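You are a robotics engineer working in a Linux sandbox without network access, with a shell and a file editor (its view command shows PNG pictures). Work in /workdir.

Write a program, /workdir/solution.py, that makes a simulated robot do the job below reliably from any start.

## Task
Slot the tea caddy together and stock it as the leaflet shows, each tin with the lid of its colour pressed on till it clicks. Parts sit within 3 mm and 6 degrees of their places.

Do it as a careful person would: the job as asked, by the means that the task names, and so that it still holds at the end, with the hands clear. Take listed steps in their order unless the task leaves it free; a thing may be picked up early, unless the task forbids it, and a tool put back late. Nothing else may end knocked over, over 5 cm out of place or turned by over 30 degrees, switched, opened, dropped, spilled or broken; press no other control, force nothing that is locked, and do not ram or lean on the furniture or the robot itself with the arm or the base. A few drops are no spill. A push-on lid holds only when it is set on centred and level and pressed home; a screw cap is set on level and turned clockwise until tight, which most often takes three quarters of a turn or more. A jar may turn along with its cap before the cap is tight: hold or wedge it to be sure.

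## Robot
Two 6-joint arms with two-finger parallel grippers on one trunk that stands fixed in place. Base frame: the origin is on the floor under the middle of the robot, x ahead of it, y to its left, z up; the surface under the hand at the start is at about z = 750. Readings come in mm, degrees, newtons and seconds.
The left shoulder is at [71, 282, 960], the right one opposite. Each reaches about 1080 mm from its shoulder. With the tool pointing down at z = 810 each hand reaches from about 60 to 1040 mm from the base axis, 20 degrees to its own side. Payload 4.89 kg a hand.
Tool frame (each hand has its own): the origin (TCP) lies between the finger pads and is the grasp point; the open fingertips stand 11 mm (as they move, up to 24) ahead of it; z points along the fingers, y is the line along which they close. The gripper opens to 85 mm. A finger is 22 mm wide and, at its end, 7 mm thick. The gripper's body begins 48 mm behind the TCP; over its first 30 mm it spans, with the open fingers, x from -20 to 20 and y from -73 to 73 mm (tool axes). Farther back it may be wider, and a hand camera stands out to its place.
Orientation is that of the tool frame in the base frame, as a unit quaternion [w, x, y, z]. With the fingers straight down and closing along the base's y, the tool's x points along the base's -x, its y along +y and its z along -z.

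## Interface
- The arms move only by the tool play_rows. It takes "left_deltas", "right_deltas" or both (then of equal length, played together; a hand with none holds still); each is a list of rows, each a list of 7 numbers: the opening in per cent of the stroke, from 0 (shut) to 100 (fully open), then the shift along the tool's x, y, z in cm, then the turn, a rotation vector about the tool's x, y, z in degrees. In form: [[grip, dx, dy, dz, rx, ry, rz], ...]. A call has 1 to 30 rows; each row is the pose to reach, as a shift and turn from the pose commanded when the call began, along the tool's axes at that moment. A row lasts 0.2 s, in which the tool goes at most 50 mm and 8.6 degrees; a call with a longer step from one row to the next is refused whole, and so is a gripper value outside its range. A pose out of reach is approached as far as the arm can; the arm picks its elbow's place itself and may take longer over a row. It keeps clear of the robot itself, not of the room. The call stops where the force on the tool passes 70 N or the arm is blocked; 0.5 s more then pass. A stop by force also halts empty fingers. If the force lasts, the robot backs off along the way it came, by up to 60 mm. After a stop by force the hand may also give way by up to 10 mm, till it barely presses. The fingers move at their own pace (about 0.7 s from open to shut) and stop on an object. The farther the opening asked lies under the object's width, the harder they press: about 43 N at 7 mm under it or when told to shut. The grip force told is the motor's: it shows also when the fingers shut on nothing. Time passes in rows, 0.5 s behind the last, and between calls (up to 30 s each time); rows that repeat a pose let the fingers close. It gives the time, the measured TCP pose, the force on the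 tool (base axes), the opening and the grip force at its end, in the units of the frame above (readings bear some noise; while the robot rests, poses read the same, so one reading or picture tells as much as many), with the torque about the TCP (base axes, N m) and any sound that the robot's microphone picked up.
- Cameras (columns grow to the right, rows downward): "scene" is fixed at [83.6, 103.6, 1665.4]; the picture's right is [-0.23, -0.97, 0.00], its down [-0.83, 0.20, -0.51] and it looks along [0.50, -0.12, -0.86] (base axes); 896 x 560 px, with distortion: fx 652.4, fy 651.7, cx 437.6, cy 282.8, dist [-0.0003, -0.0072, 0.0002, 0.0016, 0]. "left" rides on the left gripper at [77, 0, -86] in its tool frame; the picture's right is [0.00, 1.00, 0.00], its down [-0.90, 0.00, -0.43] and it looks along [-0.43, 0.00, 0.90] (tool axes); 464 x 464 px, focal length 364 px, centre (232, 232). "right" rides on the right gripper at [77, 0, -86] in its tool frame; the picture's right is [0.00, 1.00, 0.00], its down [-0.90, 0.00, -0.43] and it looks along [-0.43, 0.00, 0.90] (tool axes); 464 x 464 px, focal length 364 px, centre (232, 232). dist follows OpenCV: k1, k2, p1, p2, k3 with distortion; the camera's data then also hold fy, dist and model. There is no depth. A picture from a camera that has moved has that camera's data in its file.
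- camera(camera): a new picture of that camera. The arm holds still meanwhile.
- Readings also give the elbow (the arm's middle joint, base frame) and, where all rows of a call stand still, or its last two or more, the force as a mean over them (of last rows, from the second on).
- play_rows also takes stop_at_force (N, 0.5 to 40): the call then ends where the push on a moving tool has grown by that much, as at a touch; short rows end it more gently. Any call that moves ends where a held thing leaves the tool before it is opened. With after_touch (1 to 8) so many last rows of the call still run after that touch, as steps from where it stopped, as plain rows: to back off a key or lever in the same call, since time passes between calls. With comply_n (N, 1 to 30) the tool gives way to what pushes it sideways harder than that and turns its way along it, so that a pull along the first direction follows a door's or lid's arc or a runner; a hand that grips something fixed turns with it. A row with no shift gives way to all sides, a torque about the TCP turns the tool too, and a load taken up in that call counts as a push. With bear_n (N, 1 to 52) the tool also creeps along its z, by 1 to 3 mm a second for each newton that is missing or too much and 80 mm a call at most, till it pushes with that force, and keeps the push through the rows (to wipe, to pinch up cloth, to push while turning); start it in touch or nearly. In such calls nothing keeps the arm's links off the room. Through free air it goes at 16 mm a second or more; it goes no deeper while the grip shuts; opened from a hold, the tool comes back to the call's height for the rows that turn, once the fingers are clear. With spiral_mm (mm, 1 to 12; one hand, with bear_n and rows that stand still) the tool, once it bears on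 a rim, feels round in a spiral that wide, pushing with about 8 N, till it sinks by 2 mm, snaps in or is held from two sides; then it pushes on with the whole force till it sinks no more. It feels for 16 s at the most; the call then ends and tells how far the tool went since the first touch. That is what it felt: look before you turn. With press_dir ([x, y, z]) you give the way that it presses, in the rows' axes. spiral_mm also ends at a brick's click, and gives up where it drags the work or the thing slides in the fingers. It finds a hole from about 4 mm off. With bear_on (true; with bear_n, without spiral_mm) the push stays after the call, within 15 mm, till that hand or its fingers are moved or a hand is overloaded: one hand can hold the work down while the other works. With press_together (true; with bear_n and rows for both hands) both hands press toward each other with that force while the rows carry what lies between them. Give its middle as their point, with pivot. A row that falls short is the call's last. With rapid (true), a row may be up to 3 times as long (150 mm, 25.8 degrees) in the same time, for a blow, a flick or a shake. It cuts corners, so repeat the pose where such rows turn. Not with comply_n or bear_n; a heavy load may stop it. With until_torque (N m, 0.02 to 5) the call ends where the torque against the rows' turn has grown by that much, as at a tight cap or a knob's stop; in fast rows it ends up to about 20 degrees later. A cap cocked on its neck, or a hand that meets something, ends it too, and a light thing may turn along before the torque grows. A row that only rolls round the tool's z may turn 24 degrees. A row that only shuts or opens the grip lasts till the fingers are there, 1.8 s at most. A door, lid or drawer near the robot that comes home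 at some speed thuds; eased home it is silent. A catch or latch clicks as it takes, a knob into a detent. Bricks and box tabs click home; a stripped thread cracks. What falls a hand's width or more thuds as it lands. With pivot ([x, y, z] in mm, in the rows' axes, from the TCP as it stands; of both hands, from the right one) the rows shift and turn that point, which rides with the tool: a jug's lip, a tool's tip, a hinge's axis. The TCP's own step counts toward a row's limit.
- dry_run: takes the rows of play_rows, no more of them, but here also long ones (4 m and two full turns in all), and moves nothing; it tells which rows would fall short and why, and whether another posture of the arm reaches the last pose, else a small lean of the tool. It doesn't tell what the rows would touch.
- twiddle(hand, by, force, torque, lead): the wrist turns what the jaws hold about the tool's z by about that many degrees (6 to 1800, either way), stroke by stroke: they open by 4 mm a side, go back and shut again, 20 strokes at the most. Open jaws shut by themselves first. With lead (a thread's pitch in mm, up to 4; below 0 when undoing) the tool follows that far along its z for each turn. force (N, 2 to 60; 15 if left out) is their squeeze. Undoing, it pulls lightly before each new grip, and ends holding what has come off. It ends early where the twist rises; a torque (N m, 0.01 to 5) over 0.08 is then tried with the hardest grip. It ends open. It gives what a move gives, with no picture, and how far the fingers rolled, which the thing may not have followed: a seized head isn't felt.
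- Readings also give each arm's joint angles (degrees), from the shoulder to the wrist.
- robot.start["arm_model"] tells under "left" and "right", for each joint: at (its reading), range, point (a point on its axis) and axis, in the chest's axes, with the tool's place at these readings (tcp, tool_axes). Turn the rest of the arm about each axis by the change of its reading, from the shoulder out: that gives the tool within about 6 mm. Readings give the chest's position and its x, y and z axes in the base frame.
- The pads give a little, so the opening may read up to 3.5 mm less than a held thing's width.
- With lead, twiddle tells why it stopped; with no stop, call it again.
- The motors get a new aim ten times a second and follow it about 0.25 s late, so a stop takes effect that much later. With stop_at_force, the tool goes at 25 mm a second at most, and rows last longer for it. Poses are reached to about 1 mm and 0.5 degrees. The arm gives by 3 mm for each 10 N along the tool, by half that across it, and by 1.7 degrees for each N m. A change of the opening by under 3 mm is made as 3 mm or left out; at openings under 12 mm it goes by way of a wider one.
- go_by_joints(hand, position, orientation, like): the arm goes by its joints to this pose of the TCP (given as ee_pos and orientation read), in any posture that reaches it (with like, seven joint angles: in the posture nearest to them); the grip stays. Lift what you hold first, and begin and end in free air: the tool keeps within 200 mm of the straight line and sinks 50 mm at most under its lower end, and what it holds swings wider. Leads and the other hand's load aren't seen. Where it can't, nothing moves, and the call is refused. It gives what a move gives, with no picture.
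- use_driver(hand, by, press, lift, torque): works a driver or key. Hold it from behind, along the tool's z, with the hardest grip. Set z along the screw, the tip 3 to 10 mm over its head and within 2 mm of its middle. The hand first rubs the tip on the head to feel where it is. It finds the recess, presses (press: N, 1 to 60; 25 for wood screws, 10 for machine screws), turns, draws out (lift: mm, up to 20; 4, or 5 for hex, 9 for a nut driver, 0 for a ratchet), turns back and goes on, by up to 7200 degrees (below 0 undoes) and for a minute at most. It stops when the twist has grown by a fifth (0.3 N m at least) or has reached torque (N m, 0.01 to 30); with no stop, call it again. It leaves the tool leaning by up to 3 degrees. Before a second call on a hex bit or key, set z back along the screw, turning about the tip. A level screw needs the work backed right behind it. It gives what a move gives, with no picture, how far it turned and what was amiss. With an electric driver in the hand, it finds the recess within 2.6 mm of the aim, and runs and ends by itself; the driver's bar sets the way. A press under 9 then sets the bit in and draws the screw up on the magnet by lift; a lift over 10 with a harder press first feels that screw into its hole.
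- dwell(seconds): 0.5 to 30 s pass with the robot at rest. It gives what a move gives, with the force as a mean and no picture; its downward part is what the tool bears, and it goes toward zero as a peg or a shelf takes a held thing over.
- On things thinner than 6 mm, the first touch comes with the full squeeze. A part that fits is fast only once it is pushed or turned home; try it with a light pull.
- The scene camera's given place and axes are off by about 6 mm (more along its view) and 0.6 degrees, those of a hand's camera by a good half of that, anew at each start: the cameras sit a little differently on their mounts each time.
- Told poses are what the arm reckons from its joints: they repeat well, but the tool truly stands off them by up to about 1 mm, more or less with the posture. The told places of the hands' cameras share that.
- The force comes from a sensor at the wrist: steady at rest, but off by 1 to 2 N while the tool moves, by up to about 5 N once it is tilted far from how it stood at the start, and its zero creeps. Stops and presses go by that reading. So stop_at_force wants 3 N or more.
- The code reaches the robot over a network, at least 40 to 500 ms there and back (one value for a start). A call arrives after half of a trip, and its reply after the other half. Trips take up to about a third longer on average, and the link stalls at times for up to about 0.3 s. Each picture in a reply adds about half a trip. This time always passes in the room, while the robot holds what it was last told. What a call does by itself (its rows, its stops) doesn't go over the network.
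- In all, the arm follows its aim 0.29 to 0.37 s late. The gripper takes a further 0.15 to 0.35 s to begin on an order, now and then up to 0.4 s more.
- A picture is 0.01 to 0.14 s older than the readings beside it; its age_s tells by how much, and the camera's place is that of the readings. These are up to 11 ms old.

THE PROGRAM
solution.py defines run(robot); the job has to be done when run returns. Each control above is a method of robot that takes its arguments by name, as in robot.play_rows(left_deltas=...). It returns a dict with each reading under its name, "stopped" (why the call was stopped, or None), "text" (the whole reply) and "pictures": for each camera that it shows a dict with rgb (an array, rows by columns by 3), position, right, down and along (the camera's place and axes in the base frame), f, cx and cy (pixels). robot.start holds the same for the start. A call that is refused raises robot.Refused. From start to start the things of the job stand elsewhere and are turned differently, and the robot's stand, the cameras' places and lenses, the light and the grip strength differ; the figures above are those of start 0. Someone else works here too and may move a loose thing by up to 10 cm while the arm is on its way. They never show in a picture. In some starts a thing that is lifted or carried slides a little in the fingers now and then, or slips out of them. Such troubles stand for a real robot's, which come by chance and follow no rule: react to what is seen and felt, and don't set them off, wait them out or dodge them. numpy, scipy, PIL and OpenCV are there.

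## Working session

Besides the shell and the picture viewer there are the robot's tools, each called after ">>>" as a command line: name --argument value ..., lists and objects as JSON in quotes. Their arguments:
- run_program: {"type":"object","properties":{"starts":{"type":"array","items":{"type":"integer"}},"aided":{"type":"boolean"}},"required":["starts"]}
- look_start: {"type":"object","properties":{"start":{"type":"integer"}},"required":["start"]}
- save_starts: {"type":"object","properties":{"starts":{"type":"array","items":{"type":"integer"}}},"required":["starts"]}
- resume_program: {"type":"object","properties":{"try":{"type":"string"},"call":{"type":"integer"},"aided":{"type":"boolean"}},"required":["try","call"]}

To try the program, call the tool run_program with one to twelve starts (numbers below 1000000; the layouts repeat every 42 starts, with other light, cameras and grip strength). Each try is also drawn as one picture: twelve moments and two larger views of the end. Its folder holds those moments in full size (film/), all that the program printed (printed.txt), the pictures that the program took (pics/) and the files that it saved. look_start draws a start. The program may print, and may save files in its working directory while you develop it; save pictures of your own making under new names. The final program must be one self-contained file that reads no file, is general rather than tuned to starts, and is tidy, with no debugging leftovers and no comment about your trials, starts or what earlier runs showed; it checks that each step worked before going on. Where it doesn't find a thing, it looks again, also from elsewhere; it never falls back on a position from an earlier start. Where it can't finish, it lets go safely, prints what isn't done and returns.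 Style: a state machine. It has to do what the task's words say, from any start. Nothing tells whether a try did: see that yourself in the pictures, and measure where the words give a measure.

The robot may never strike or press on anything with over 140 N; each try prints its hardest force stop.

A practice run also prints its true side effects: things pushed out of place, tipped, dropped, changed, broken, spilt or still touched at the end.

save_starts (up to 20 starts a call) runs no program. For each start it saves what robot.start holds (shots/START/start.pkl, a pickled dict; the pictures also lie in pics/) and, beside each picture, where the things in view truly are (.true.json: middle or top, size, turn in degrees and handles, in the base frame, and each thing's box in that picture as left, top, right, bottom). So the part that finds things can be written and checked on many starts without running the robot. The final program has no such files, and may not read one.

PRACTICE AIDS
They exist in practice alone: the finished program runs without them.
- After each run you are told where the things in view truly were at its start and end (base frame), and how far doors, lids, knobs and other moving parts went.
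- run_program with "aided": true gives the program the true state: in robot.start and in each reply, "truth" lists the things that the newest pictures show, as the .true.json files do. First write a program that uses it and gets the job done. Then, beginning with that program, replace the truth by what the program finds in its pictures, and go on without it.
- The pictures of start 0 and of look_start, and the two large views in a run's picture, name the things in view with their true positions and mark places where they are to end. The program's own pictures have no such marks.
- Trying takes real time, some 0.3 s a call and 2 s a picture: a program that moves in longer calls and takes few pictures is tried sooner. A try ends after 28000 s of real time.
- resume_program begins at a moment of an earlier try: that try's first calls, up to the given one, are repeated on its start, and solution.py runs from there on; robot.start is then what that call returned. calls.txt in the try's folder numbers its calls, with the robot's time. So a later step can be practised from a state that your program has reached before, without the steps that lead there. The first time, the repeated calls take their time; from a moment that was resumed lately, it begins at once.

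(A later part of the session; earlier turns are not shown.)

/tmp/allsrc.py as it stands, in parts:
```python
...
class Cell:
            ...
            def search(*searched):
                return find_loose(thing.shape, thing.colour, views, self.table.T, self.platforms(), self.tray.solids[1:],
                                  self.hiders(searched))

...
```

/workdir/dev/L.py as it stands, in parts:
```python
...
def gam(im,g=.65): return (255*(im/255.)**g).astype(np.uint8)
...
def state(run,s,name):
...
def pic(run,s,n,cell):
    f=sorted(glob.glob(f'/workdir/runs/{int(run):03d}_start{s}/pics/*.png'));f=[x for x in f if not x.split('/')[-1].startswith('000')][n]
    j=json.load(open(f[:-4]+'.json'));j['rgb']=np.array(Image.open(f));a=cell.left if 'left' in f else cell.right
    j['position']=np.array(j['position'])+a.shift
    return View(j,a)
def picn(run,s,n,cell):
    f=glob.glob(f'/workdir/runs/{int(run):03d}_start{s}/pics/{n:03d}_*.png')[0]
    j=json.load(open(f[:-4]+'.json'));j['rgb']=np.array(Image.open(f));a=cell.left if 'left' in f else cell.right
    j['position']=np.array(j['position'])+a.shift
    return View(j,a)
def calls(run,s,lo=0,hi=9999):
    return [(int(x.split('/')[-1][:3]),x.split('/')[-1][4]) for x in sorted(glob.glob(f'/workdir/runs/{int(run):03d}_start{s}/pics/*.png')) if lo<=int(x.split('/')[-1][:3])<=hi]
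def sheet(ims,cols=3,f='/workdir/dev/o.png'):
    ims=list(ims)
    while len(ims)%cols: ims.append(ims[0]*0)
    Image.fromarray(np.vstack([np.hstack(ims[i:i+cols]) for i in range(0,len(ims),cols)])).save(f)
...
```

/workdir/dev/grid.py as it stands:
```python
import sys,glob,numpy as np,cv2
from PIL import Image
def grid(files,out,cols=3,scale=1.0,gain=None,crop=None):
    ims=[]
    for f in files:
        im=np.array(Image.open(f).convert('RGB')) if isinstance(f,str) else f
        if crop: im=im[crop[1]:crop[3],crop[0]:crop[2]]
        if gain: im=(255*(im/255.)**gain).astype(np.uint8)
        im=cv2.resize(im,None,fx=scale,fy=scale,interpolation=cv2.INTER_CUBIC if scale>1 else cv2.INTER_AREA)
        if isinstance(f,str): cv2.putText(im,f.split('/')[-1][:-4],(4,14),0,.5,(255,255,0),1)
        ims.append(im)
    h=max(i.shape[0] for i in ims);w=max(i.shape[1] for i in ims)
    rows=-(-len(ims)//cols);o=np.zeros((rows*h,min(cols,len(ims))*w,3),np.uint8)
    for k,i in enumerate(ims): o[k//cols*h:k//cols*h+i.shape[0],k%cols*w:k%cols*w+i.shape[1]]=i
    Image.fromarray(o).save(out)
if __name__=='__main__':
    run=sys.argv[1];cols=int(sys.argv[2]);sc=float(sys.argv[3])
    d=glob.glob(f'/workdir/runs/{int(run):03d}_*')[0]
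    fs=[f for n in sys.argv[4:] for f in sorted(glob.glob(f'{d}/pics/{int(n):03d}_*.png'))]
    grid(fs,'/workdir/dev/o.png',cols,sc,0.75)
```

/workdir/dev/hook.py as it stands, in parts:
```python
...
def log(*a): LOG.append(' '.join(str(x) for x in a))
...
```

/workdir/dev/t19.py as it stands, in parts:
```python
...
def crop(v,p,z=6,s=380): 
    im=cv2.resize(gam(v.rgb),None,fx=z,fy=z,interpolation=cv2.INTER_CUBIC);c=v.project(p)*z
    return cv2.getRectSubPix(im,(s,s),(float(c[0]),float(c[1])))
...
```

>>> run_program --starts '[7,20,12,3]'

```text
start 7: the program ran to its end; ended at 1249 s after 632 calls; force stops 0; side effects: none; picture: runs/018_start7/film.png
truly, at the start (base frame, mm): caddy base middle [494.0, -71.0, 760.0], turned -41.0 degrees; short wall middle [679.0, 85.0, 785.0], turned 45.0 degrees; short wall middle [703.0, 61.0, 785.0], turned 45.0 degrees; short wall middle [727.0, 37.0, 785.0], turned 45.0 degrees; short wall middle [751.0, 13.0, 785.0], turned 45.0 degrees; long wall middle [655.0, 109.0, 780.0], turned 45.0 degrees; long wall middle [631.0, 133.0, 780.0], turned 45.0 degrees; tall wall middle [607.0, 157.0, 810.0], turned 45.0 degrees; green tea tin middle [760.0, -244.0, 793.0], turned -45.0 degrees; red tea tin middle [968.0, -73.0, 787.0], turned 22.0 degrees; yellow tea tin middle [711.0, -98.0, 792.0], turned -140.0 degrees; white pot middle [960.0, -233.0, 794.0], turned 140.0 degrees; white name clip middle [607.0, -353.0, 755.0], turned 121.0 degrees; brown pot middle [845.0, -228.0, 800.0], turned -44.0 degrees; brown name clip middle [774.0, -384.0, 766.0], turned 148.0 degrees; blue pot middle [864.0, -142.0, 794.0], turned 58.0 degrees
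truly, at the end (base frame, mm): caddy base middle [494.0, -71.0, 760.0], turned -41.0 degrees; short wall middle [571.0, -138.0, 787.0], turned 49.0 degrees; short wall middle [520.0, -93.0, 787.0], turned 49.0 degrees; short wall middle [468.0, -49.0, 787.0], turned 49.0 degrees; short wall middle [417.0, -5.0, 787.0], turned 49.0 degrees; long wall middle [450.0, -123.0, 792.0], turned -41.0 degrees; long wall middle [495.0, -71.0, 792.0], turned 139.0 degrees; tall wall middle [539.0, -20.0, 822.0], turned 139.0 degrees; green tea tin middle [466.0, 0.0, 807.0], turned -123.0 degrees; red tea tin middle [518.0, -46.0, 807.0], turned 116.0 degrees; yellow tea tin middle [569.0, -90.0, 807.0], turned -135.0 degrees; white pot middle [960.0, -233.0, 794.0], turned 140.0 degrees; white name clip middle [401.0, -79.0, 807.0], turned 139.0 degrees; brown pot middle [845.0, -228.0, 800.0], turned -44.0 degrees; brown name clip middle [452.0, -124.0, 807.0], turned 139.0 degrees; blue pot middle [864.0, -142.0, 794.0], turned 58.0 degrees
Not done: green lid, red lid, yellow lid, white pot, brown pot, blue pot (the green lid does not sit in its place).
632 calls survey@18 put_back@148 press@409 press@417 press@425 recover@611

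start 20: the program ran to its end; ended at 1393 s after 620 calls; force stops 0; side effects: none; picture: runs/018_start20/film.png
truly, at the start (base frame, mm): caddy base middle [346.0, 359.0, 760.0], turned -3.0 degrees; short wall middle [370.0, 590.0, 785.0], turned 90.0 degrees; short wall middle [404.0, 590.0, 785.0], turned 90.0 degrees; short wall middle [438.0, 590.0, 785.0], turned 90.0 degrees; short wall middle [472.0, 590.0, 785.0], turned 90.0 degrees; long wall middle [336.0, 590.0, 780.0], turned 90.0 degrees; long wall middle [302.0, 590.0, 780.0], turned 90.0 degrees; tall wall middle [268.0, 590.0, 810.0], turned 90.0 degrees; green tea tin middle [660.0, 415.0, 793.0], turned 0.0 degrees; red tea tin middle [786.0, 353.0, 793.0], turned -65.0 degrees; yellow tea tin middle [582.0, 322.0, 793.0], turned -135.0 degrees; white pot middle [629.0, 635.0, 794.0], turned -174.0 degrees; white name clip middle [827.0, 230.0, 760.0], turned 155.0 degrees; brown pot middle [666.0, 556.0, 797.0], turned 94.0 degrees; brown name clip middle [489.0, 229.0, 760.0], turned 43.0 degrees; blue pot middle [583.0, 524.0, 800.0], turned -123.0 degrees
truly, at the end (base frame, mm): caddy base middle [346.0, 359.0, 760.0], turned -2.0 degrees; short wall middle [448.0, 355.0, 787.0], turned 88.0 degrees; short wall middle [380.0, 358.0, 787.0], turned 88.0 degrees; short wall middle [312.0, 360.0, 787.0], turned 88.0 degrees; short wall middle [244.0, 363.0, 787.0], turned 88.0 degrees; long wall middle [343.0, 291.0, 792.0], turned 178.0 degrees; long wall middle [346.0, 359.0, 792.0], turned 178.0 degrees; tall wall middle [348.0, 427.0, 822.0], turned 178.0 degrees; green tea tin middle [279.0, 396.0, 807.0], turned 27.0 degrees; red tea tin middle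 [347.0, 394.0, 807.0], turned -103.0 degrees; yellow tea tin middle [415.0, 390.0, 807.0], turned -138.0 degrees; white pot middle [629.0, 635.0, 794.0], turned -174.0 degrees; white name clip middle [276.0, 294.0, 807.0], turned -2.0 degrees; brown pot middle [666.0, 556.0, 797.0], turned 94.0 degrees; brown name clip middle [343.0, 291.0, 807.0], turned -2.0 degrees; blue pot middle [583.0, 524.0, 800.0], turned -123.0 degrees
Not done: green lid, red lid, yellow lid, white pot, brown pot, blue pot (the green lid does not sit in its place).
620 calls survey@18 put_back@207 press@373 press@381 press@389 recover@529 recover@577

start 12: the program ran to its end; ended at 1264 s after 643 calls; force stops 0; side effects: none; picture: runs/018_start12/film.png
truly, at the start (base frame, mm): caddy base middle [477.0, -41.0, 760.0], turned -38.0 degrees; short wall middle [641.0, 123.0, 785.0], turned 41.0 degrees; short wall middle [663.0, 97.0, 785.0], turned 41.0 degrees; short wall middle [686.0, 71.0, 785.0], turned 41.0 degrees; short wall middle [708.0, 45.0, 785.0], turned 41.0 degrees; long wall middle [619.0, 149.0, 780.0], turned 41.0 degrees; long wall middle [597.0, 174.0, 780.0], turned 41.0 degrees; tall wall middle [575.0, 200.0, 810.0], turned 41.0 degrees; green tea tin middle [725.0, -209.0, 793.0], turned -45.0 degrees; red tea tin middle [917.0, -194.0, 790.0], turned -54.0 degrees; yellow tea tin middle [899.0, -63.0, 787.0], turned 104.0 degrees; white pot middle [842.0, -133.0, 798.0], turned 146.0 degrees; white name clip middle [849.0, -243.0, 766.0], turned 21.0 degrees; brown pot middle [654.0, -141.0, 800.0], turned 38.0 degrees; brown name clip middle [530.0, -283.0, 755.0], turned 98.0 degrees; blue pot middle [848.0, -326.0, 794.0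], turned 149.0 degrees
truly, at the end (base frame, mm): caddy base middle [477.0, -41.0, 760.0], turned -38.0 degrees; short wall middle [558.0, -103.0, 787.0], turned 52.0 degrees; short wall middle [504.0, -62.0, 787.0], turned 52.0 degrees; short wall middle [450.0, -20.0, 787.0], turned 52.0 degrees; short wall middle [397.0, 22.0, 787.0], turned 52.0 degrees; long wall middle [436.0, -95.0, 792.0], turned -38.0 degrees; long wall middle [477.0, -41.0, 792.0], turned -38.0 degrees; tall wall middle [519.0, 12.0, 822.0], turned -38.0 degrees; green tea tin middle [444.0, 28.0, 807.0], turned 8.0 degrees; red tea tin middle [499.0, -15.0, 807.0], turned 71.0 degrees; yellow tea tin middle [551.0, -57.0, 807.0], turned -130.0 degrees; white pot middle [842.0, -133.0, 798.0], turned 145.0 degrees; white name clip middle [380.0, -52.0, 807.0], turned -38.0 degrees; brown pot middle [654.0, -141.0, 800.0], turned 38.0 degrees; brown name clip middle [436.0, -96.0, 807.0], turned -38.0 degrees; blue pot middle [848.0, -326.0, 794.0], turned 149.0 degrees
Not done: green lid, red lid, yellow lid, white pot, brown pot, blue pot (the green lid does not sit in its place).
643 calls survey@18 recover@88 replan@361 press@411 press@419 press@427 recover@601

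start 3: the program ran to its end; ended at 1241 s after 669 calls; force stops 0; side effects: none; picture: runs/018_start3/film.png
truly, at the start (base frame, mm): caddy base middle [480.0, 70.0, 760.0], turned -37.0 degrees; short wall middle [679.0, 226.0, 785.0], turned 45.0 degrees; short wall middle [703.0, 202.0, 785.0], turned 45.0 degrees; short wall middle [727.0, 178.0, 785.0], turned 45.0 degrees; short wall middle [751.0, 154.0, 785.0], turned 45.0 degrees; long wall middle [655.0, 250.0, 780.0], turned 45.0 degrees; long wall middle [631.0, 274.0, 780.0], turned 45.0 degrees; tall wall middle [607.0, 298.0, 810.0], turned 45.0 degrees; green tea tin middle [752.0, -93.0, 793.0], turned -47.0 degrees; red tea tin middle [803.0, -292.0, 787.0], turned 27.0 degrees; yellow tea tin middle [912.0, -192.0, 787.0], turned -140.0 degrees; white pot middle [617.0, -72.0, 800.0], turned -133.0 degrees; white name clip middle [638.0, -250.0, 758.0], turned -10.0 degrees; brown pot middle [816.0, 92.0, 794.0], turned -70.0 degrees; brown name clip middle [715.0, -26.0, 766.0], turned -33.0 degrees; blue pot middle [776.0, -17.0, 800.0], turned 44.0 degrees
truly, at the end (base frame, mm): caddy base middle [480.0, 69.0, 760.0], turned -37.0 degrees; short wall middle [561.0, 7.0, 787.0], turned 53.0 degrees; short wall middle [507.0, 49.0, 787.0], turned 53.0 degrees; short wall middle [453.0, 90.0, 787.0], turned 53.0 degrees; short wall middle [399.0, 131.0, 787.0], turned 53.0 degrees; long wall middle [439.0, 15.0, 792.0], turned -37.0 degrees; long wall middle [481.0, 69.0, 792.0], turned -37.0 degrees; tall wall middle [521.0, 124.0, 822.0], turned -38.0 degrees; green tea tin middle [445.0, 136.0, 807.0], turned -19.0 degrees; red tea tin middle [502.0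, 96.0, 807.0], turned 155.0 degrees; yellow tea tin middle [555.0, 55.0, 807.0], turned -162.0 degrees; white pot middle [617.0, -72.0, 800.0], turned -133.0 degrees; white name clip middle [384.0, 57.0, 807.0], turned -37.0 degrees; brown pot middle [816.0, 92.0, 794.0], turned -70.0 degrees; brown name clip middle [439.0, 15.0, 807.0], turned -37.0 degrees; blue pot middle [776.0, -17.0, 800.0], turned 44.0 degrees
Not done: green lid, red lid, yellow lid, white pot, brown pot, blue pot (the green lid does not sit in its place).
669 calls survey@18 replan@244 replan@325 survey@356 press@453 press@461 press@469
```

```bash
cd /workdir; awk '/^sight green lid/{c++} c>=1' runs/018_start7/log.txt | cut -c1-150 | head -75; ls runs/018_start7 | grep -E "state_(39|40|41)"
```

```text
sight green lid call 390 pic 98 t 852 
   fit green lid 1 0.97 [0.2, 0.0]
   plan left final 8.0 lean 0 open 65.6
   fit_level 1 0.97 [0.2, 0.0]
   fit green lid 2 0.97 [0.1, 0.0]
   fit_held [0.7, -1.1, 1.6]
   fit_level 1 0.95 [0.5, 0.0]
   heard 402 snap
   feel 6 True 4.3 [-1.0, -0.5, -2.3]
   feel 22 True 3.7 [-0.9, 0.2, 0.7]
   fit_level 1 0.53 [2.0, 0.0]
   fit green lid 1 0.86 [5.5, 0.4]
   fit_level 2 0.53 [0.8, 0.0]
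   fit green lid 2 0.92 [3.5, 1.0]
   error [0.5, 3.4, 1.0] False
press green lid call 409 pic 103 t 884 
   feel 33 True 24.9 [-1.2, 0.2, 2.8]
   fit_level 1 0.57 [1.7, 0.0]
   fit green lid 1 0.86 [1.4, 0.8]
   fit_level 2 0.57 [1.2, 0.0]
   fit green lid 2 0.92 [0.7, 0.3]
   error [1.1, 3.7, 1.0] False
press green lid call 417 pic 105 t 898 
   feel 36 True 24.5 [-1.7, 0.4, 1.6]
   fit_level 1 0.66 [2.1, 0.0]
   fit green lid 1 0.88 [2.0, 1.6]
   fit_level 2 0.54 [1.7, 0.0]
   fit green lid 2 0.91 [0.9, 0.9]
   error [1.9, 3.5, 1.8] False
press green lid call 425 pic 107 t 912 
   feel 39 True 24.7 [-1.0, 0.7, 2.0]
   fit_level 1 0.68 [2.7, 0.0]
   fit green lid 1 0.82 [2.2, 1.9]
   fit_level 2 0.53 [2.9, 0.0]
   fit green lid 2 0.88 [1.0, 0.8]
   error [2.7, 4.1, 1.9] False
sight green lid call 433 pic 109 t 926 
   fit green lid 1 0.98 [0.4, 0.3]
   plan left final 8.8 lean 2 open 65.6
   fit_level 1 0.9 [0.8, 0.0]
   fit green lid 2 0.92 [0.9, 1.6]
   fit_held [0.2, -0.3, 1.6]
   feel 6 True 4.4 [-0.9, -0.3, 0.4]
   feel 22 True 3.9 [-0.9, -0.2, 1.2]
   fit_level 1 0.57 [3.7, 0.0]
   fit green lid 1 0.86 [3.5, 0.7]
   fit_level 2 0.59 [1.8, 0.0]
   fit green lid 2 0.93 [3.7, 0.7]
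   error [1.8, 3.6, 0.7] False
sight green lid call 452 pic 114 t 957 
   fit green lid 1 0.98 [0.2, 0.7]
   plan left final 8.2 lean 1 open 65.6
   fit_level 1 0.9 [0.4, 0.0]
   fit green lid 2 0.94 [0.5, 1.6]
   fit_held [-0.0, 0.4, 0.4]
   feel 6 True 3.8 [-0.9, 0.2, -0.1]
   feel 22 True 3.6 [-0.7, -0.1, 0.3]
   fit_level 1 0.58 [1.8, 0.0]
   fit green lid 1 0.84 [3.8, 0.3]
   fit_level 2 0.54 [0.4, 0.0]
   fit green lid 2 0.88 [3.7, 0.4]
   error [0.4, 3.6, 0.4] False
sight green lid call 471 pic 119 t 986 
   fit green lid 1 1.0 [0.1, 0.4]
   plan left final 8.1 lean 0 open 65.6
   fit_level 1 0.86 [0.1, 0.0]
   fit green lid 2 0.9 [0.2, 0.3]
   fit_held [0.1, 0.6, 0.3]
   feel 6 True 3.7 [-1.1, -0.2, -0.6]
   feel 22 True 3.5 [-1.2, -0.6, 0.4]
   fit_level 1 0.57 [1.8, 0.0]
   fit green lid 1 0.88 [3.7, 0.7]
   fit_level 2 0.53 [0.4, 0.0]
   fit green lid 2 0.84 [3.3, 1.7]
   error [0.4, 3.3, 1.7] False
state_390_sight.pkl
state_392_choose.pkl
state_397_carry.pkl
state_405_check.pkl
state_413_check.pkl
```

```bash
cd /workdir && for s in 7 20 12 3; do echo == $s; grep -E "^(recover|put_back|replan|survey)" runs/018_start$s/log.txt | cut -c1-150; grep -A12 "^sight short" runs/018_start$s/log.txt | grep -E "feel|STOP|error" | cut -c1-100 | tr -d '\n' | sed 's/  */ /g; s/\[[-0-9., ]*\]//g'; echo; done
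```

```text
== 7
survey None call 18 pic 9 t 28 None
put_back long wall call 148 pic 44 t 311 
recover green lid call 611 pic 156 t 1212 the green lid slipped out of the fingers
 feel 6 True -0.0  feel 18 False -0.2  error  True feel 6 True 0.2  feel 18 False 0.1  error  True feel 6 True 0.3  feel 18 False 0.1  error  True feel 6 True -0.4  feel 18 False -0.5  error  True
== 20
survey None call 18 pic 9 t 33 None
put_back tall wall call 207 pic 58 t 471 
recover green lid call 529 pic 130 t 1218 the left arm fell short of its goal
recover green lid call 577 pic 143 t 1308 the green lid slipped out of the fingers
 feel 6 True -0.6  feel 18 True -0.8  error  True feel 6 True -0.5  feel 18 True -0.5  error  True feel 6 True -0.2  feel 18 True -0.3  error  True feel 6 True -0.0  feel 18 True -0.3  error  True
== 12
survey None call 18 pic 9 t 28 None
recover short wall call 88 pic 34 t 176 the short wall slipped out of the fingers
replan red tin call 361 pic 91 t 775 
recover green lid call 601 pic 152 t 1191 the green lid slipped out of the fingers
 feel 6 True -0.3  feel 18 True -0.2  error  True STOP 88 stopped in row 6 (left hand): the held thing left the tool; the commanded pose is now the feel 6 True -0.5  feel 18 False -0.6  error  True feel 6 True 3.3  feel 6 True 2.7  feel 18 True 2.7  feel 6 True -0.5  feel 18 False -0.6  error  True
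== 3
survey None call 18 pic 9 t 26 None
replan white name clip call 244 pic 70 t 495 
replan blue name clip call 325 pic 88 t 658 
survey green tin call 356 pic 94 t 729 the green tin is not to be found
 feel 6 True -0.1  feel 18 True -0.2  error  True feel 6 True 0.5  feel 18 True 0.5  error  True feel 6 True 0.1  feel 18 True 0.1  error  True feel 6 True -0.3  feel 18 False -0.5  error  True
```

```bash
cd /workdir/dev && ls ../runs/018_start7/film ../runs/013_start0/film | head -40; python - <<'E'
from PIL import Image
a=Image.open('/workdir/runs/018_start7/film.png');b=Image.open('/workdir/runs/013_start0/film.png')
w,h=a.size
im=Image.new('RGB',(1280,800));im.paste(a.crop((0,600,640,1000)).resize((1280,800),Image.LANCZOS),(0,0));im.save('o.png')
E
```

```text
../runs/013_start0/film:
00_0s.png
01_19s.png
02_63s.png
03_91s.png
04_132s.png
05_170s.png
06_243s.png
07_304s.png
08_420s.png
09_518s.png
10_675s.png
11_741s.png

../runs/018_start7/film:
00_0s.png
01_31s.png
02_89s.png
03_138s.png
04_198s.png
05_278s.png
06_438s.png
07_607s.png
08_757s.png
09_886s.png
10_1094s.png
11_1249s.png
```

View /workdir/dev/o.png

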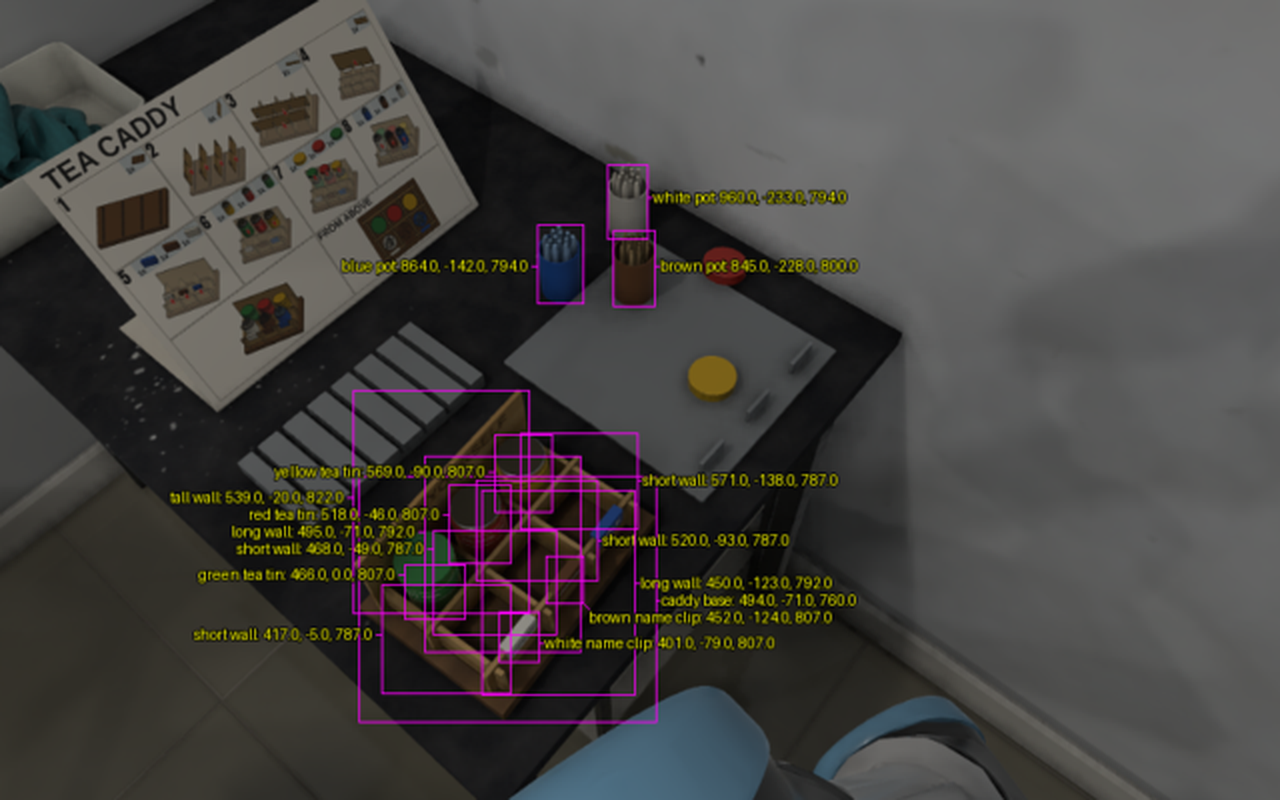

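```bash
cd /workdir/dev && cat > t42.py <<'E'
from L import *
j=state(18,7,'413_check');c=j.cell
cs=calls(18,7,395,452);print(cs)
ims=[]
for n,_ in cs:
    if n in (399,400,407,409,443,442,449,451):
        v=picn(18,7,n,c);ims.append(cv2.resize(gam(v.rgb),None,fx=1,fy=1))
sheet(ims[:6],3)
E
python t42.py; awk '/^#40[0-4] /,/^#405 /' ../runs/018_start7/trace.txt | grep -v right | cut -c1-200
```

```text
[(396, 'l'), (403, 'l'), (405, 'l'), (407, 'l'), (409, 'l'), (412, 'l'), (417, 'l'), (424, 'l'), (426, 'l'), (428, 'l'), (434, 'l'), (441, 'l'), (443, 'l'), (445, 'l'), (450, 'l')]
#400 play_rows []
clock: 870.4
left_ee_pos: [466.0, -2.1, 897.2]
left_force: [-1.1, -0.7, -0.6]
left_opening: 54.8
left_gripper_force: 30.3
left joints allow a turn about the tool's z of: [250.0, -90.0]
#401 play_rows [('stop_at_force', 7)]
clock: 872.7
left_ee_pos: [465.8, -2.2, 864.4]
left_force: [-0.7, 0.0, -0.5]
left_opening: 54.8
left_gripper_force: 30.3
left joints allow a turn about the tool's z of: [250.0, -90.0]
#402 play_rows [('stop_at_force', 6)]
clock: 874.2
left_ee_pos: [465.8, -2.5, 863.2]
left_force: [-1.0, -0.5, -2.3]
left_opening: 54.8
left_gripper_force: 30.8
left joints allow a turn about the tool's z of: [250.0, -90.0]
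heard: snap
stopped in row 4 (left hand): the force on the tool changed by as much as was asked; the commanded pose now lies on the row's line, as far along as the tool got
#403 play_rows [('stop_at_force', 22)]
clock: 876.5
left_ee_pos: [467.0, -1.5, 862.6]
left_force: [-0.9, 0.2, 0.7]
left_opening: 54.8
left_gripper_force: 30.5
left joints allow a turn about the tool's z of: [250.0, -90.0]
stopped in row 8 (left hand): the force on the tool changed by as much as was asked; the commanded pose now lies on the row's line, as far along as the tool got
#404 play_rows []
clock: 877.9
left_ee_pos: [465.7, -1.7, 862.7]
left_force: [-0.8, -0.7, -0.5]
left_mean force: [-0.67, -0.48, -0.36]
left_opening: 61.6
left_gripper_force: 0.0
left joints allow a turn about the tool's z of: [250.0, -90.0]
#405 play_rows []
```

View /workdir/dev/o.png

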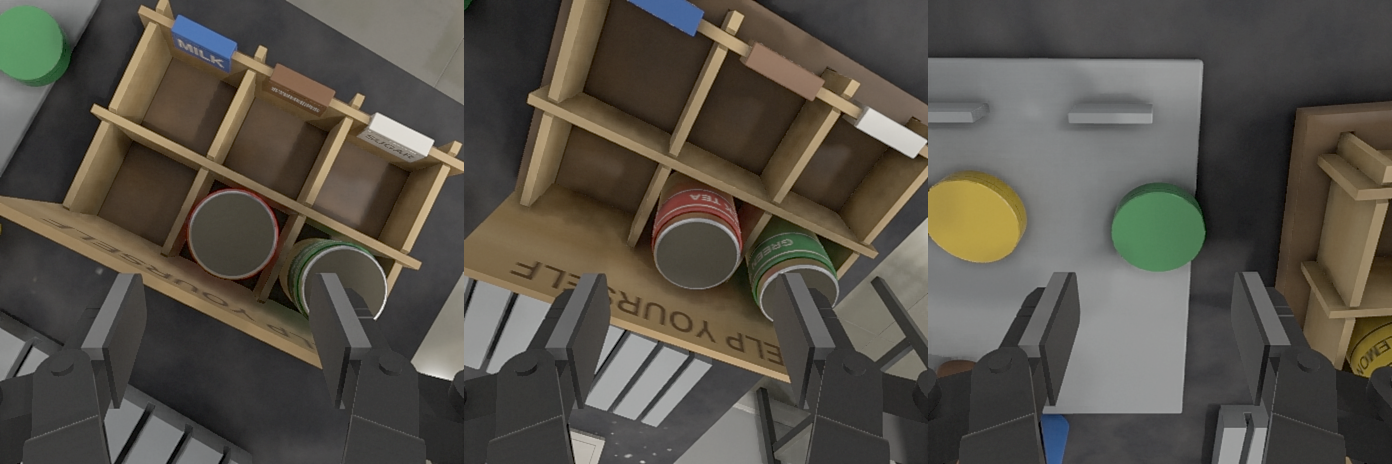

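```bash
cd /workdir/dev && cat > t42.py <<'E'
from L import *
j=state(18,7,'413_check');c=j.cell
j2=state(18,12,'415_check');c2=j2.cell
ims=[gam(pic(18,7,n,c).rgb) for n in (100,101,102,111)]
import re
t=open('/workdir/runs/018_start12/log.txt').read();n=int(re.search(r'press green lid call \d+ pic (\d+)',t).group(1))
ims+=[gam(pic(18,12,k,c2).rgb) for k in (n-2,n-1)]
sheet(ims,3)
E
python t42.py
```

```text
(no output)
```

View /workdir/dev/o.png

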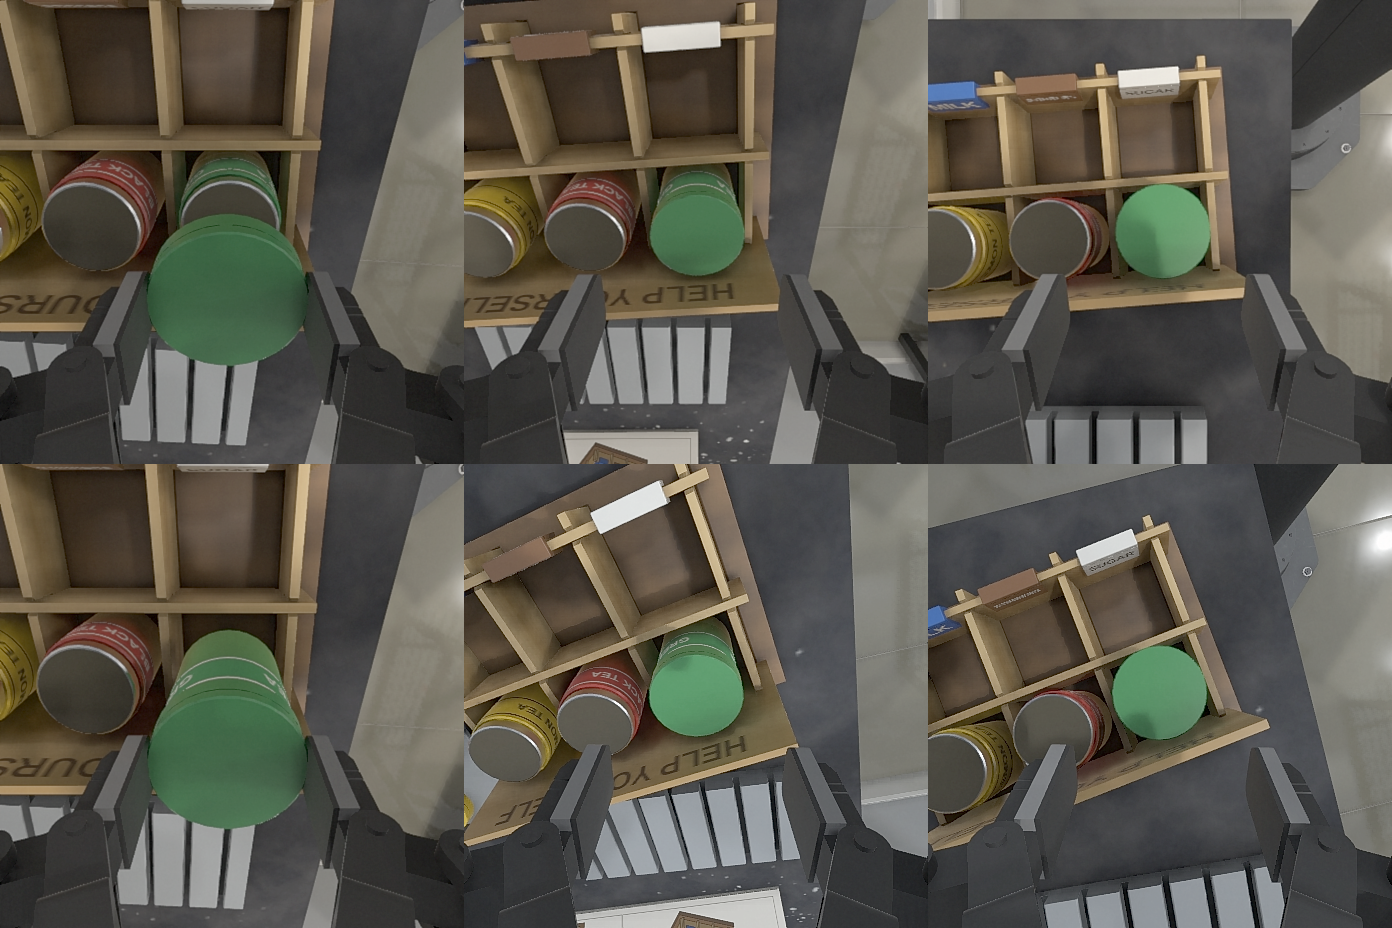

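```bash
cd /workdir && f(){ grep -B$3 -A$4 "^$2" runs/018_start$1/log.txt | cut -c1-135; echo ------; }; f 7 "put_back" 16 26; f 20 "put_back" 16 22; f 3 "survey green" 6 10; f 3 "replan white" 6 12
```

```text
   fit short wall 2 0.91 [0.3, 0.2]
   fit_held [0.8, -0.7, -0.4]
   feel 6 True -0.4 [-0.7, -0.2, 0.6]
   feel 18 False -0.5 [-4.0, 2.4, 14.6]
   fit_level 1 0.94 [0.7, 0.0]
   fit short wall 1 0.94 [0.4, 0.2]
   error [0.0, 0.0, 0.0] True
sight long wall call 130 pic 40 t 272 
   fit long wall 1 0.97 [0.4, 0.2]
   plan left final 7.2 lean 0 open 16.0
   fit_level 1 1.0 [0.3, 0.1]
   fit long wall 2 0.98 [0.5, 0.8]
   fit_held [-0.0, 0.6, -0.3]
   feel 7 True 5.7 [-0.3, -0.3, 0.8]
   fit_held [-0.0, 1.7, -1.0]
   feel 6 True 4.1 [-1.4, -0.1, 1.6]
put_back long wall call 148 pic 44 t 311 
   fit_held [-0.0, 1.0, -0.4]
   feel 6 True 2.7 [-0.4, 0.3, 0.7]
sight long wall call 155 pic 45 t 325 
   fit long wall 1 0.96 [0.9, 0.3]
   plan left final 8.5 lean 1 open 16.0
   fit_level 1 1.0 [0.9, 0.0]
   fit long wall 2 0.97 [0.3, 0.3]
   fit_held [-0.0, 0.3, -0.3]
   feel 6 True 0.0 [0.5, -0.3, 0.1]
   feel 22 False -0.1 [-3.8, 4.2, 20.0]
   fit_level 1 0.92 [0.4, 0.0]
   fit long wall 1 0.93 [0.3, 0.6]
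   error [0.0, 0.0, 0.0] True
sight long wall call 172 pic 49 t 363 
   fit long wall 1 0.94 [0.3, 0.3]
sight tall wall call 174 pic 50 t 368 
   fit tall wall 1 0.96 [0.3, 0.2]
   plan left STOPOVER 4.6 lean 0 open 16.0
   fit_level 1 1.0 [0.3, 0.1]
   fit tall wall 2 0.98 [0.1, 0.2]
   fit_held [-0.0, -0.6, 0.3]
   feel 6 True 1.4 [-0.3, 0.1, 0.1]
   fit tall wall 1 0.97 [0.8, 0.2]
sight long wall call 190 pic 54 t 399 
   fit long wall 1 0.98 [0.2, 0.2]
   plan left final 5.4 lean 0 open 16.0
------
   fit long wall 2 0.98 [1.2, 0.7]
   fit_held [-0.0, -0.4, 0.6]
   feel 6 True -0.0 [-0.1, -0.5, 0.7]
   feel 22 True -0.1 [0.2, -0.4, 2.5]
   fit_level 1 0.89 [0.1, 0.1]
   fit long wall 1 0.98 [0.9, 1.3]
   error [0.0, 0.0, 0.0] True
sight tall wall call 188 pic 54 t 428 
   fit tall wall 1 0.96 [0.3, 0.1]
   plan left final 5.2 lean 0 open 16.0
   fit_level 1 0.98 [0.5, 0.2]
   fit tall wall 2 0.97 [0.5, 0.3]
   fit_held [-0.0, -0.0, 0.0]
   feel 6 True 4.8 [-0.3, 0.1, 1.0]
   fit_held [-0.0, 1.4, -1.0]
   feel 6 True 4.1 [-0.1, -0.1, 1.2]
put_back tall wall call 207 pic 58 t 471 
   fit_held [-0.1, 1.3, -1.1]
   feel 7 True 9.8 [0.0, 0.6, -0.1]
   STOP 212 None []
   feel 6 True 8.1 [-1.2, -2.1, 2.1]
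   STOP 215 None []
   feel 6 True 7.6 [0.9, 1.2, 1.4]
   fit_held [-0.1, 1.1, -0.8]
   feel 7 True 8.4 [0.2, 0.7, 0.3]
   STOP 225 None []
   feel 6 True 5.8 [-0.1, -1.1, 0.8]
sight tall wall call 230 pic 60 t 560 
   follow rack True [1.1, 0.6]
   fit tall wall 1 0.9 [2.2, 0.3]
   plan left final 5.2 lean 0 open 16.0
   fit_level 1 0.98 [0.5, 0.0]
   fit tall wall 2 0.94 [0.5, 0.4]
   fit_held [-0.0, -0.1, -0.1]
   feel 6 True -0.3 [0.0, -0.2, 0.9]
   feel 22 True -0.3 [-0.5, -0.5, 3.2]
   fit_level 1 0.93 [0.5, 0.0]
   fit tall wall 1 0.96 [0.9, 0.3]
   error [0.0, 0.0, 0.0] True
------
   feel 25 False 0.3 [-2.1, 1.0, 23.8]
   fit_level 1 1.0 [0.9, 0.1]
   fit blue name clip 1 1.0 [1.6, 0.3]
   error [0.9, 0.0, 0.1] True
sight green tin call 354 pic 93 t 727 
   fit green tin 1 0.0 [1.7, 0.0]
survey green tin call 356 pic 94 t 729 the green tin is not to be found
   find green tin 3 0.85 ([557.6, 247.3, 6.0], 0)
sight green tin call 362 pic 97 t 738 
   fit green tin 1 0.88 [0.2, 0.0]
   plan left final 9.2 lean 28 open 63.0
   fit_level 1 0.79 [0.3, 0.0]
   fit green tin 2 0.85 [0.1, 0.0]
   fit_held [0.2, 0.7, 0.3]
   feel 6 True 0.2 [-0.7, 0.3, 0.6]
   fit_level 1 0.86 [0.5, 0.0]
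   fit green tin 1 0.88 [3.3, 0.3]
------
   slot 0 0.31
   slot 21.0 0.073
   plan left STOPOVER 8.0 lean 46 open 51.0
   fit_level 1 0.99 [0.3, 0.4]
   fit white name clip 4 0.87 [0.7, 1.2]
   fit_held [2.4, -3.4, 4.1]
replan white name clip call 244 pic 70 t 495 
   fit_held [0.6, -1.1, 1.2]
   feel 6 True 1.4 [0.4, -0.8, 1.8]
sight white name clip call 251 pic 71 t 506 
   fit white name clip 1 1.0 [6.1, 0.1]
   slot 0 None
   slot 21.0 0.006
   plan left final 5.8 lean 0 open 22.0
   fit_level 1 0.93 [0.3, 0.2]
   fit white name clip 2 0.97 [0.1, 0.2]
   fit_held [0.0, -0.2, 1.3]
   feel 6 True 0.7 [0.2, -0.6, 0.9]
   feel 25 True 0.1 [0.3, -0.6, 2.2]
------
```

```bash
cd /workdir && f(){ grep -B$3 -A$4 "^$2" runs/018_start$1/log.txt | cut -c1-135; echo ------; }; f 12 "recover short" 4 36; awk '/^#8[6-9] /,/^#90 /' runs/018_start12/trace.txt | grep -E "^#|left_ee|left_open|stopped|heard" | cut -c1-120; grep -h -B1 -A1 "slipped" runs/018_start*/log.txt | cut -c1-150; grep -h heard runs/018_start*/log.txt | awk '{print $3,$4,$5}' | sort | uniq -c
```

```text
   plan left final 4.6 lean 0 open 16.0
   fit_level 1 0.8 [0.6, 0.0]
   fit short wall 3 0.81 [0.7, 0.5]
   STOP 88 stopped in row 6 (left hand): the held thing left the tool; the commanded pose is now the measured one []
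recover short wall call 88 pic 34 t 176 the short wall slipped out of the fingers
sight short wall call 89 pic 34 t 177 
   fit short wall 1 0.78 [1.4, 0.5]
   fit short wall 2 0.84 [1.5, 0.5]
   plan left final 4.6 lean 0 open 16.0
   fit_level 1 0.71 [0.6, 0.2]
   fit short wall 3 0.79 [0.4, 0.2]
   fit_held [0.5, 0.3, 0.2]
   feel 6 True -0.5 [0.4, -0.1, 0.5]
   feel 18 False -0.6 [-3.3, 2.6, 16.9]
   fit_level 1 0.9 [0.7, 0.0]
   fit short wall 1 0.87 [0.3, 0.5]
   error [0.0, -0.0, 0.0] True
sight short wall call 112 pic 39 t 228 
   fit short wall 1 0.74 [0.4, 0.3]
   fit short wall 2 0.83 [0.2, 0.3]
   plan left final 4.6 lean 0 open 16.0
   fit_level 1 0.73 [0.7, 0.1]
   fit short wall 3 0.74 [0.6, 0.4]
   fit_held [0.2, 0.8, -1.0]
   feel 6 True 3.3 [0.6, 1.0, 0.2]
   fit_held [-0.0, 0.7, -0.6]
   feel 6 True 2.7 [1.3, 0.5, 0.4]
   feel 18 True 2.7 [0.1, 0.8, 1.0]
   fit_level 1 0.85 [0.5, 0.0]
   fit short wall 1 0.84 [0.4, 0.6]
   error [0.0, -0.0, 0.0] True
sight short wall call 143 pic 45 t 288 
   fit short wall 1 0.75 [0.1, 0.3]
   fit short wall 2 0.81 [0.1, 0.2]
   plan left final 4.6 lean 0 open 16.0
   fit_level 1 0.77 [0.6, 0.1]
   fit short wall 3 0.78 [0.8, 0.6]
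   fit_held [-0.7, 0.2, -0.2]
   feel 6 True -0.5 [0.4, 0.0, 1.0]
   feel 18 False -0.6 [-2.9, 2.6, 15.1]
   fit_level 1 0.82 [0.4, 0.0]
------
#86 play_rows [('stop_at_force', 8)]
left_ee_pos: [685.5, 71.1, 812.5]
left_opening: 16.0
#87 play_rows []
left_ee_pos: [685.4, 71.1, 812.4]
left_opening: 4.8
#88 play_rows []
left_ee_pos: [685.2, 71.0, 903.5]
left_opening: 0.0
stopped in row 6 (left hand): the held thing left the tool; the commanded pose is now the measured one
#89 play_rows []
left_ee_pos: [685.3, 71.0, 903.5]
left_opening: 0.0
#90 play_rows []
   STOP 88 stopped in row 6 (left hand): the held thing left the tool; the commanded pose is now the measured one []
recover short wall call 88 pic 34 t 176 the short wall slipped out of the fingers
sight short wall call 89 pic 34 t 177 
--
   STOP 601 stopped in row 4 (left hand): the held thing left the tool; the commanded pose is now the measured one []
recover green lid call 601 pic 152 t 1191 the green lid slipped out of the fingers
sight green lid call 602 pic 152 t 1192 
--
   STOP 577 stopped in row 4 (left hand): the held thing left the tool; the commanded pose is now the measured one []
recover green lid call 577 pic 143 t 1308 the green lid slipped out of the fingers
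sight green lid call 578 pic 143 t 1310 
--
   STOP 611 stopped in row 4 (left hand): the held thing left the tool; the commanded pose is now the measured one []
recover green lid call 611 pic 156 t 1212 the green lid slipped out of the fingers
sight green lid call 612 pic 156 t 1213 
      4 snap  
```

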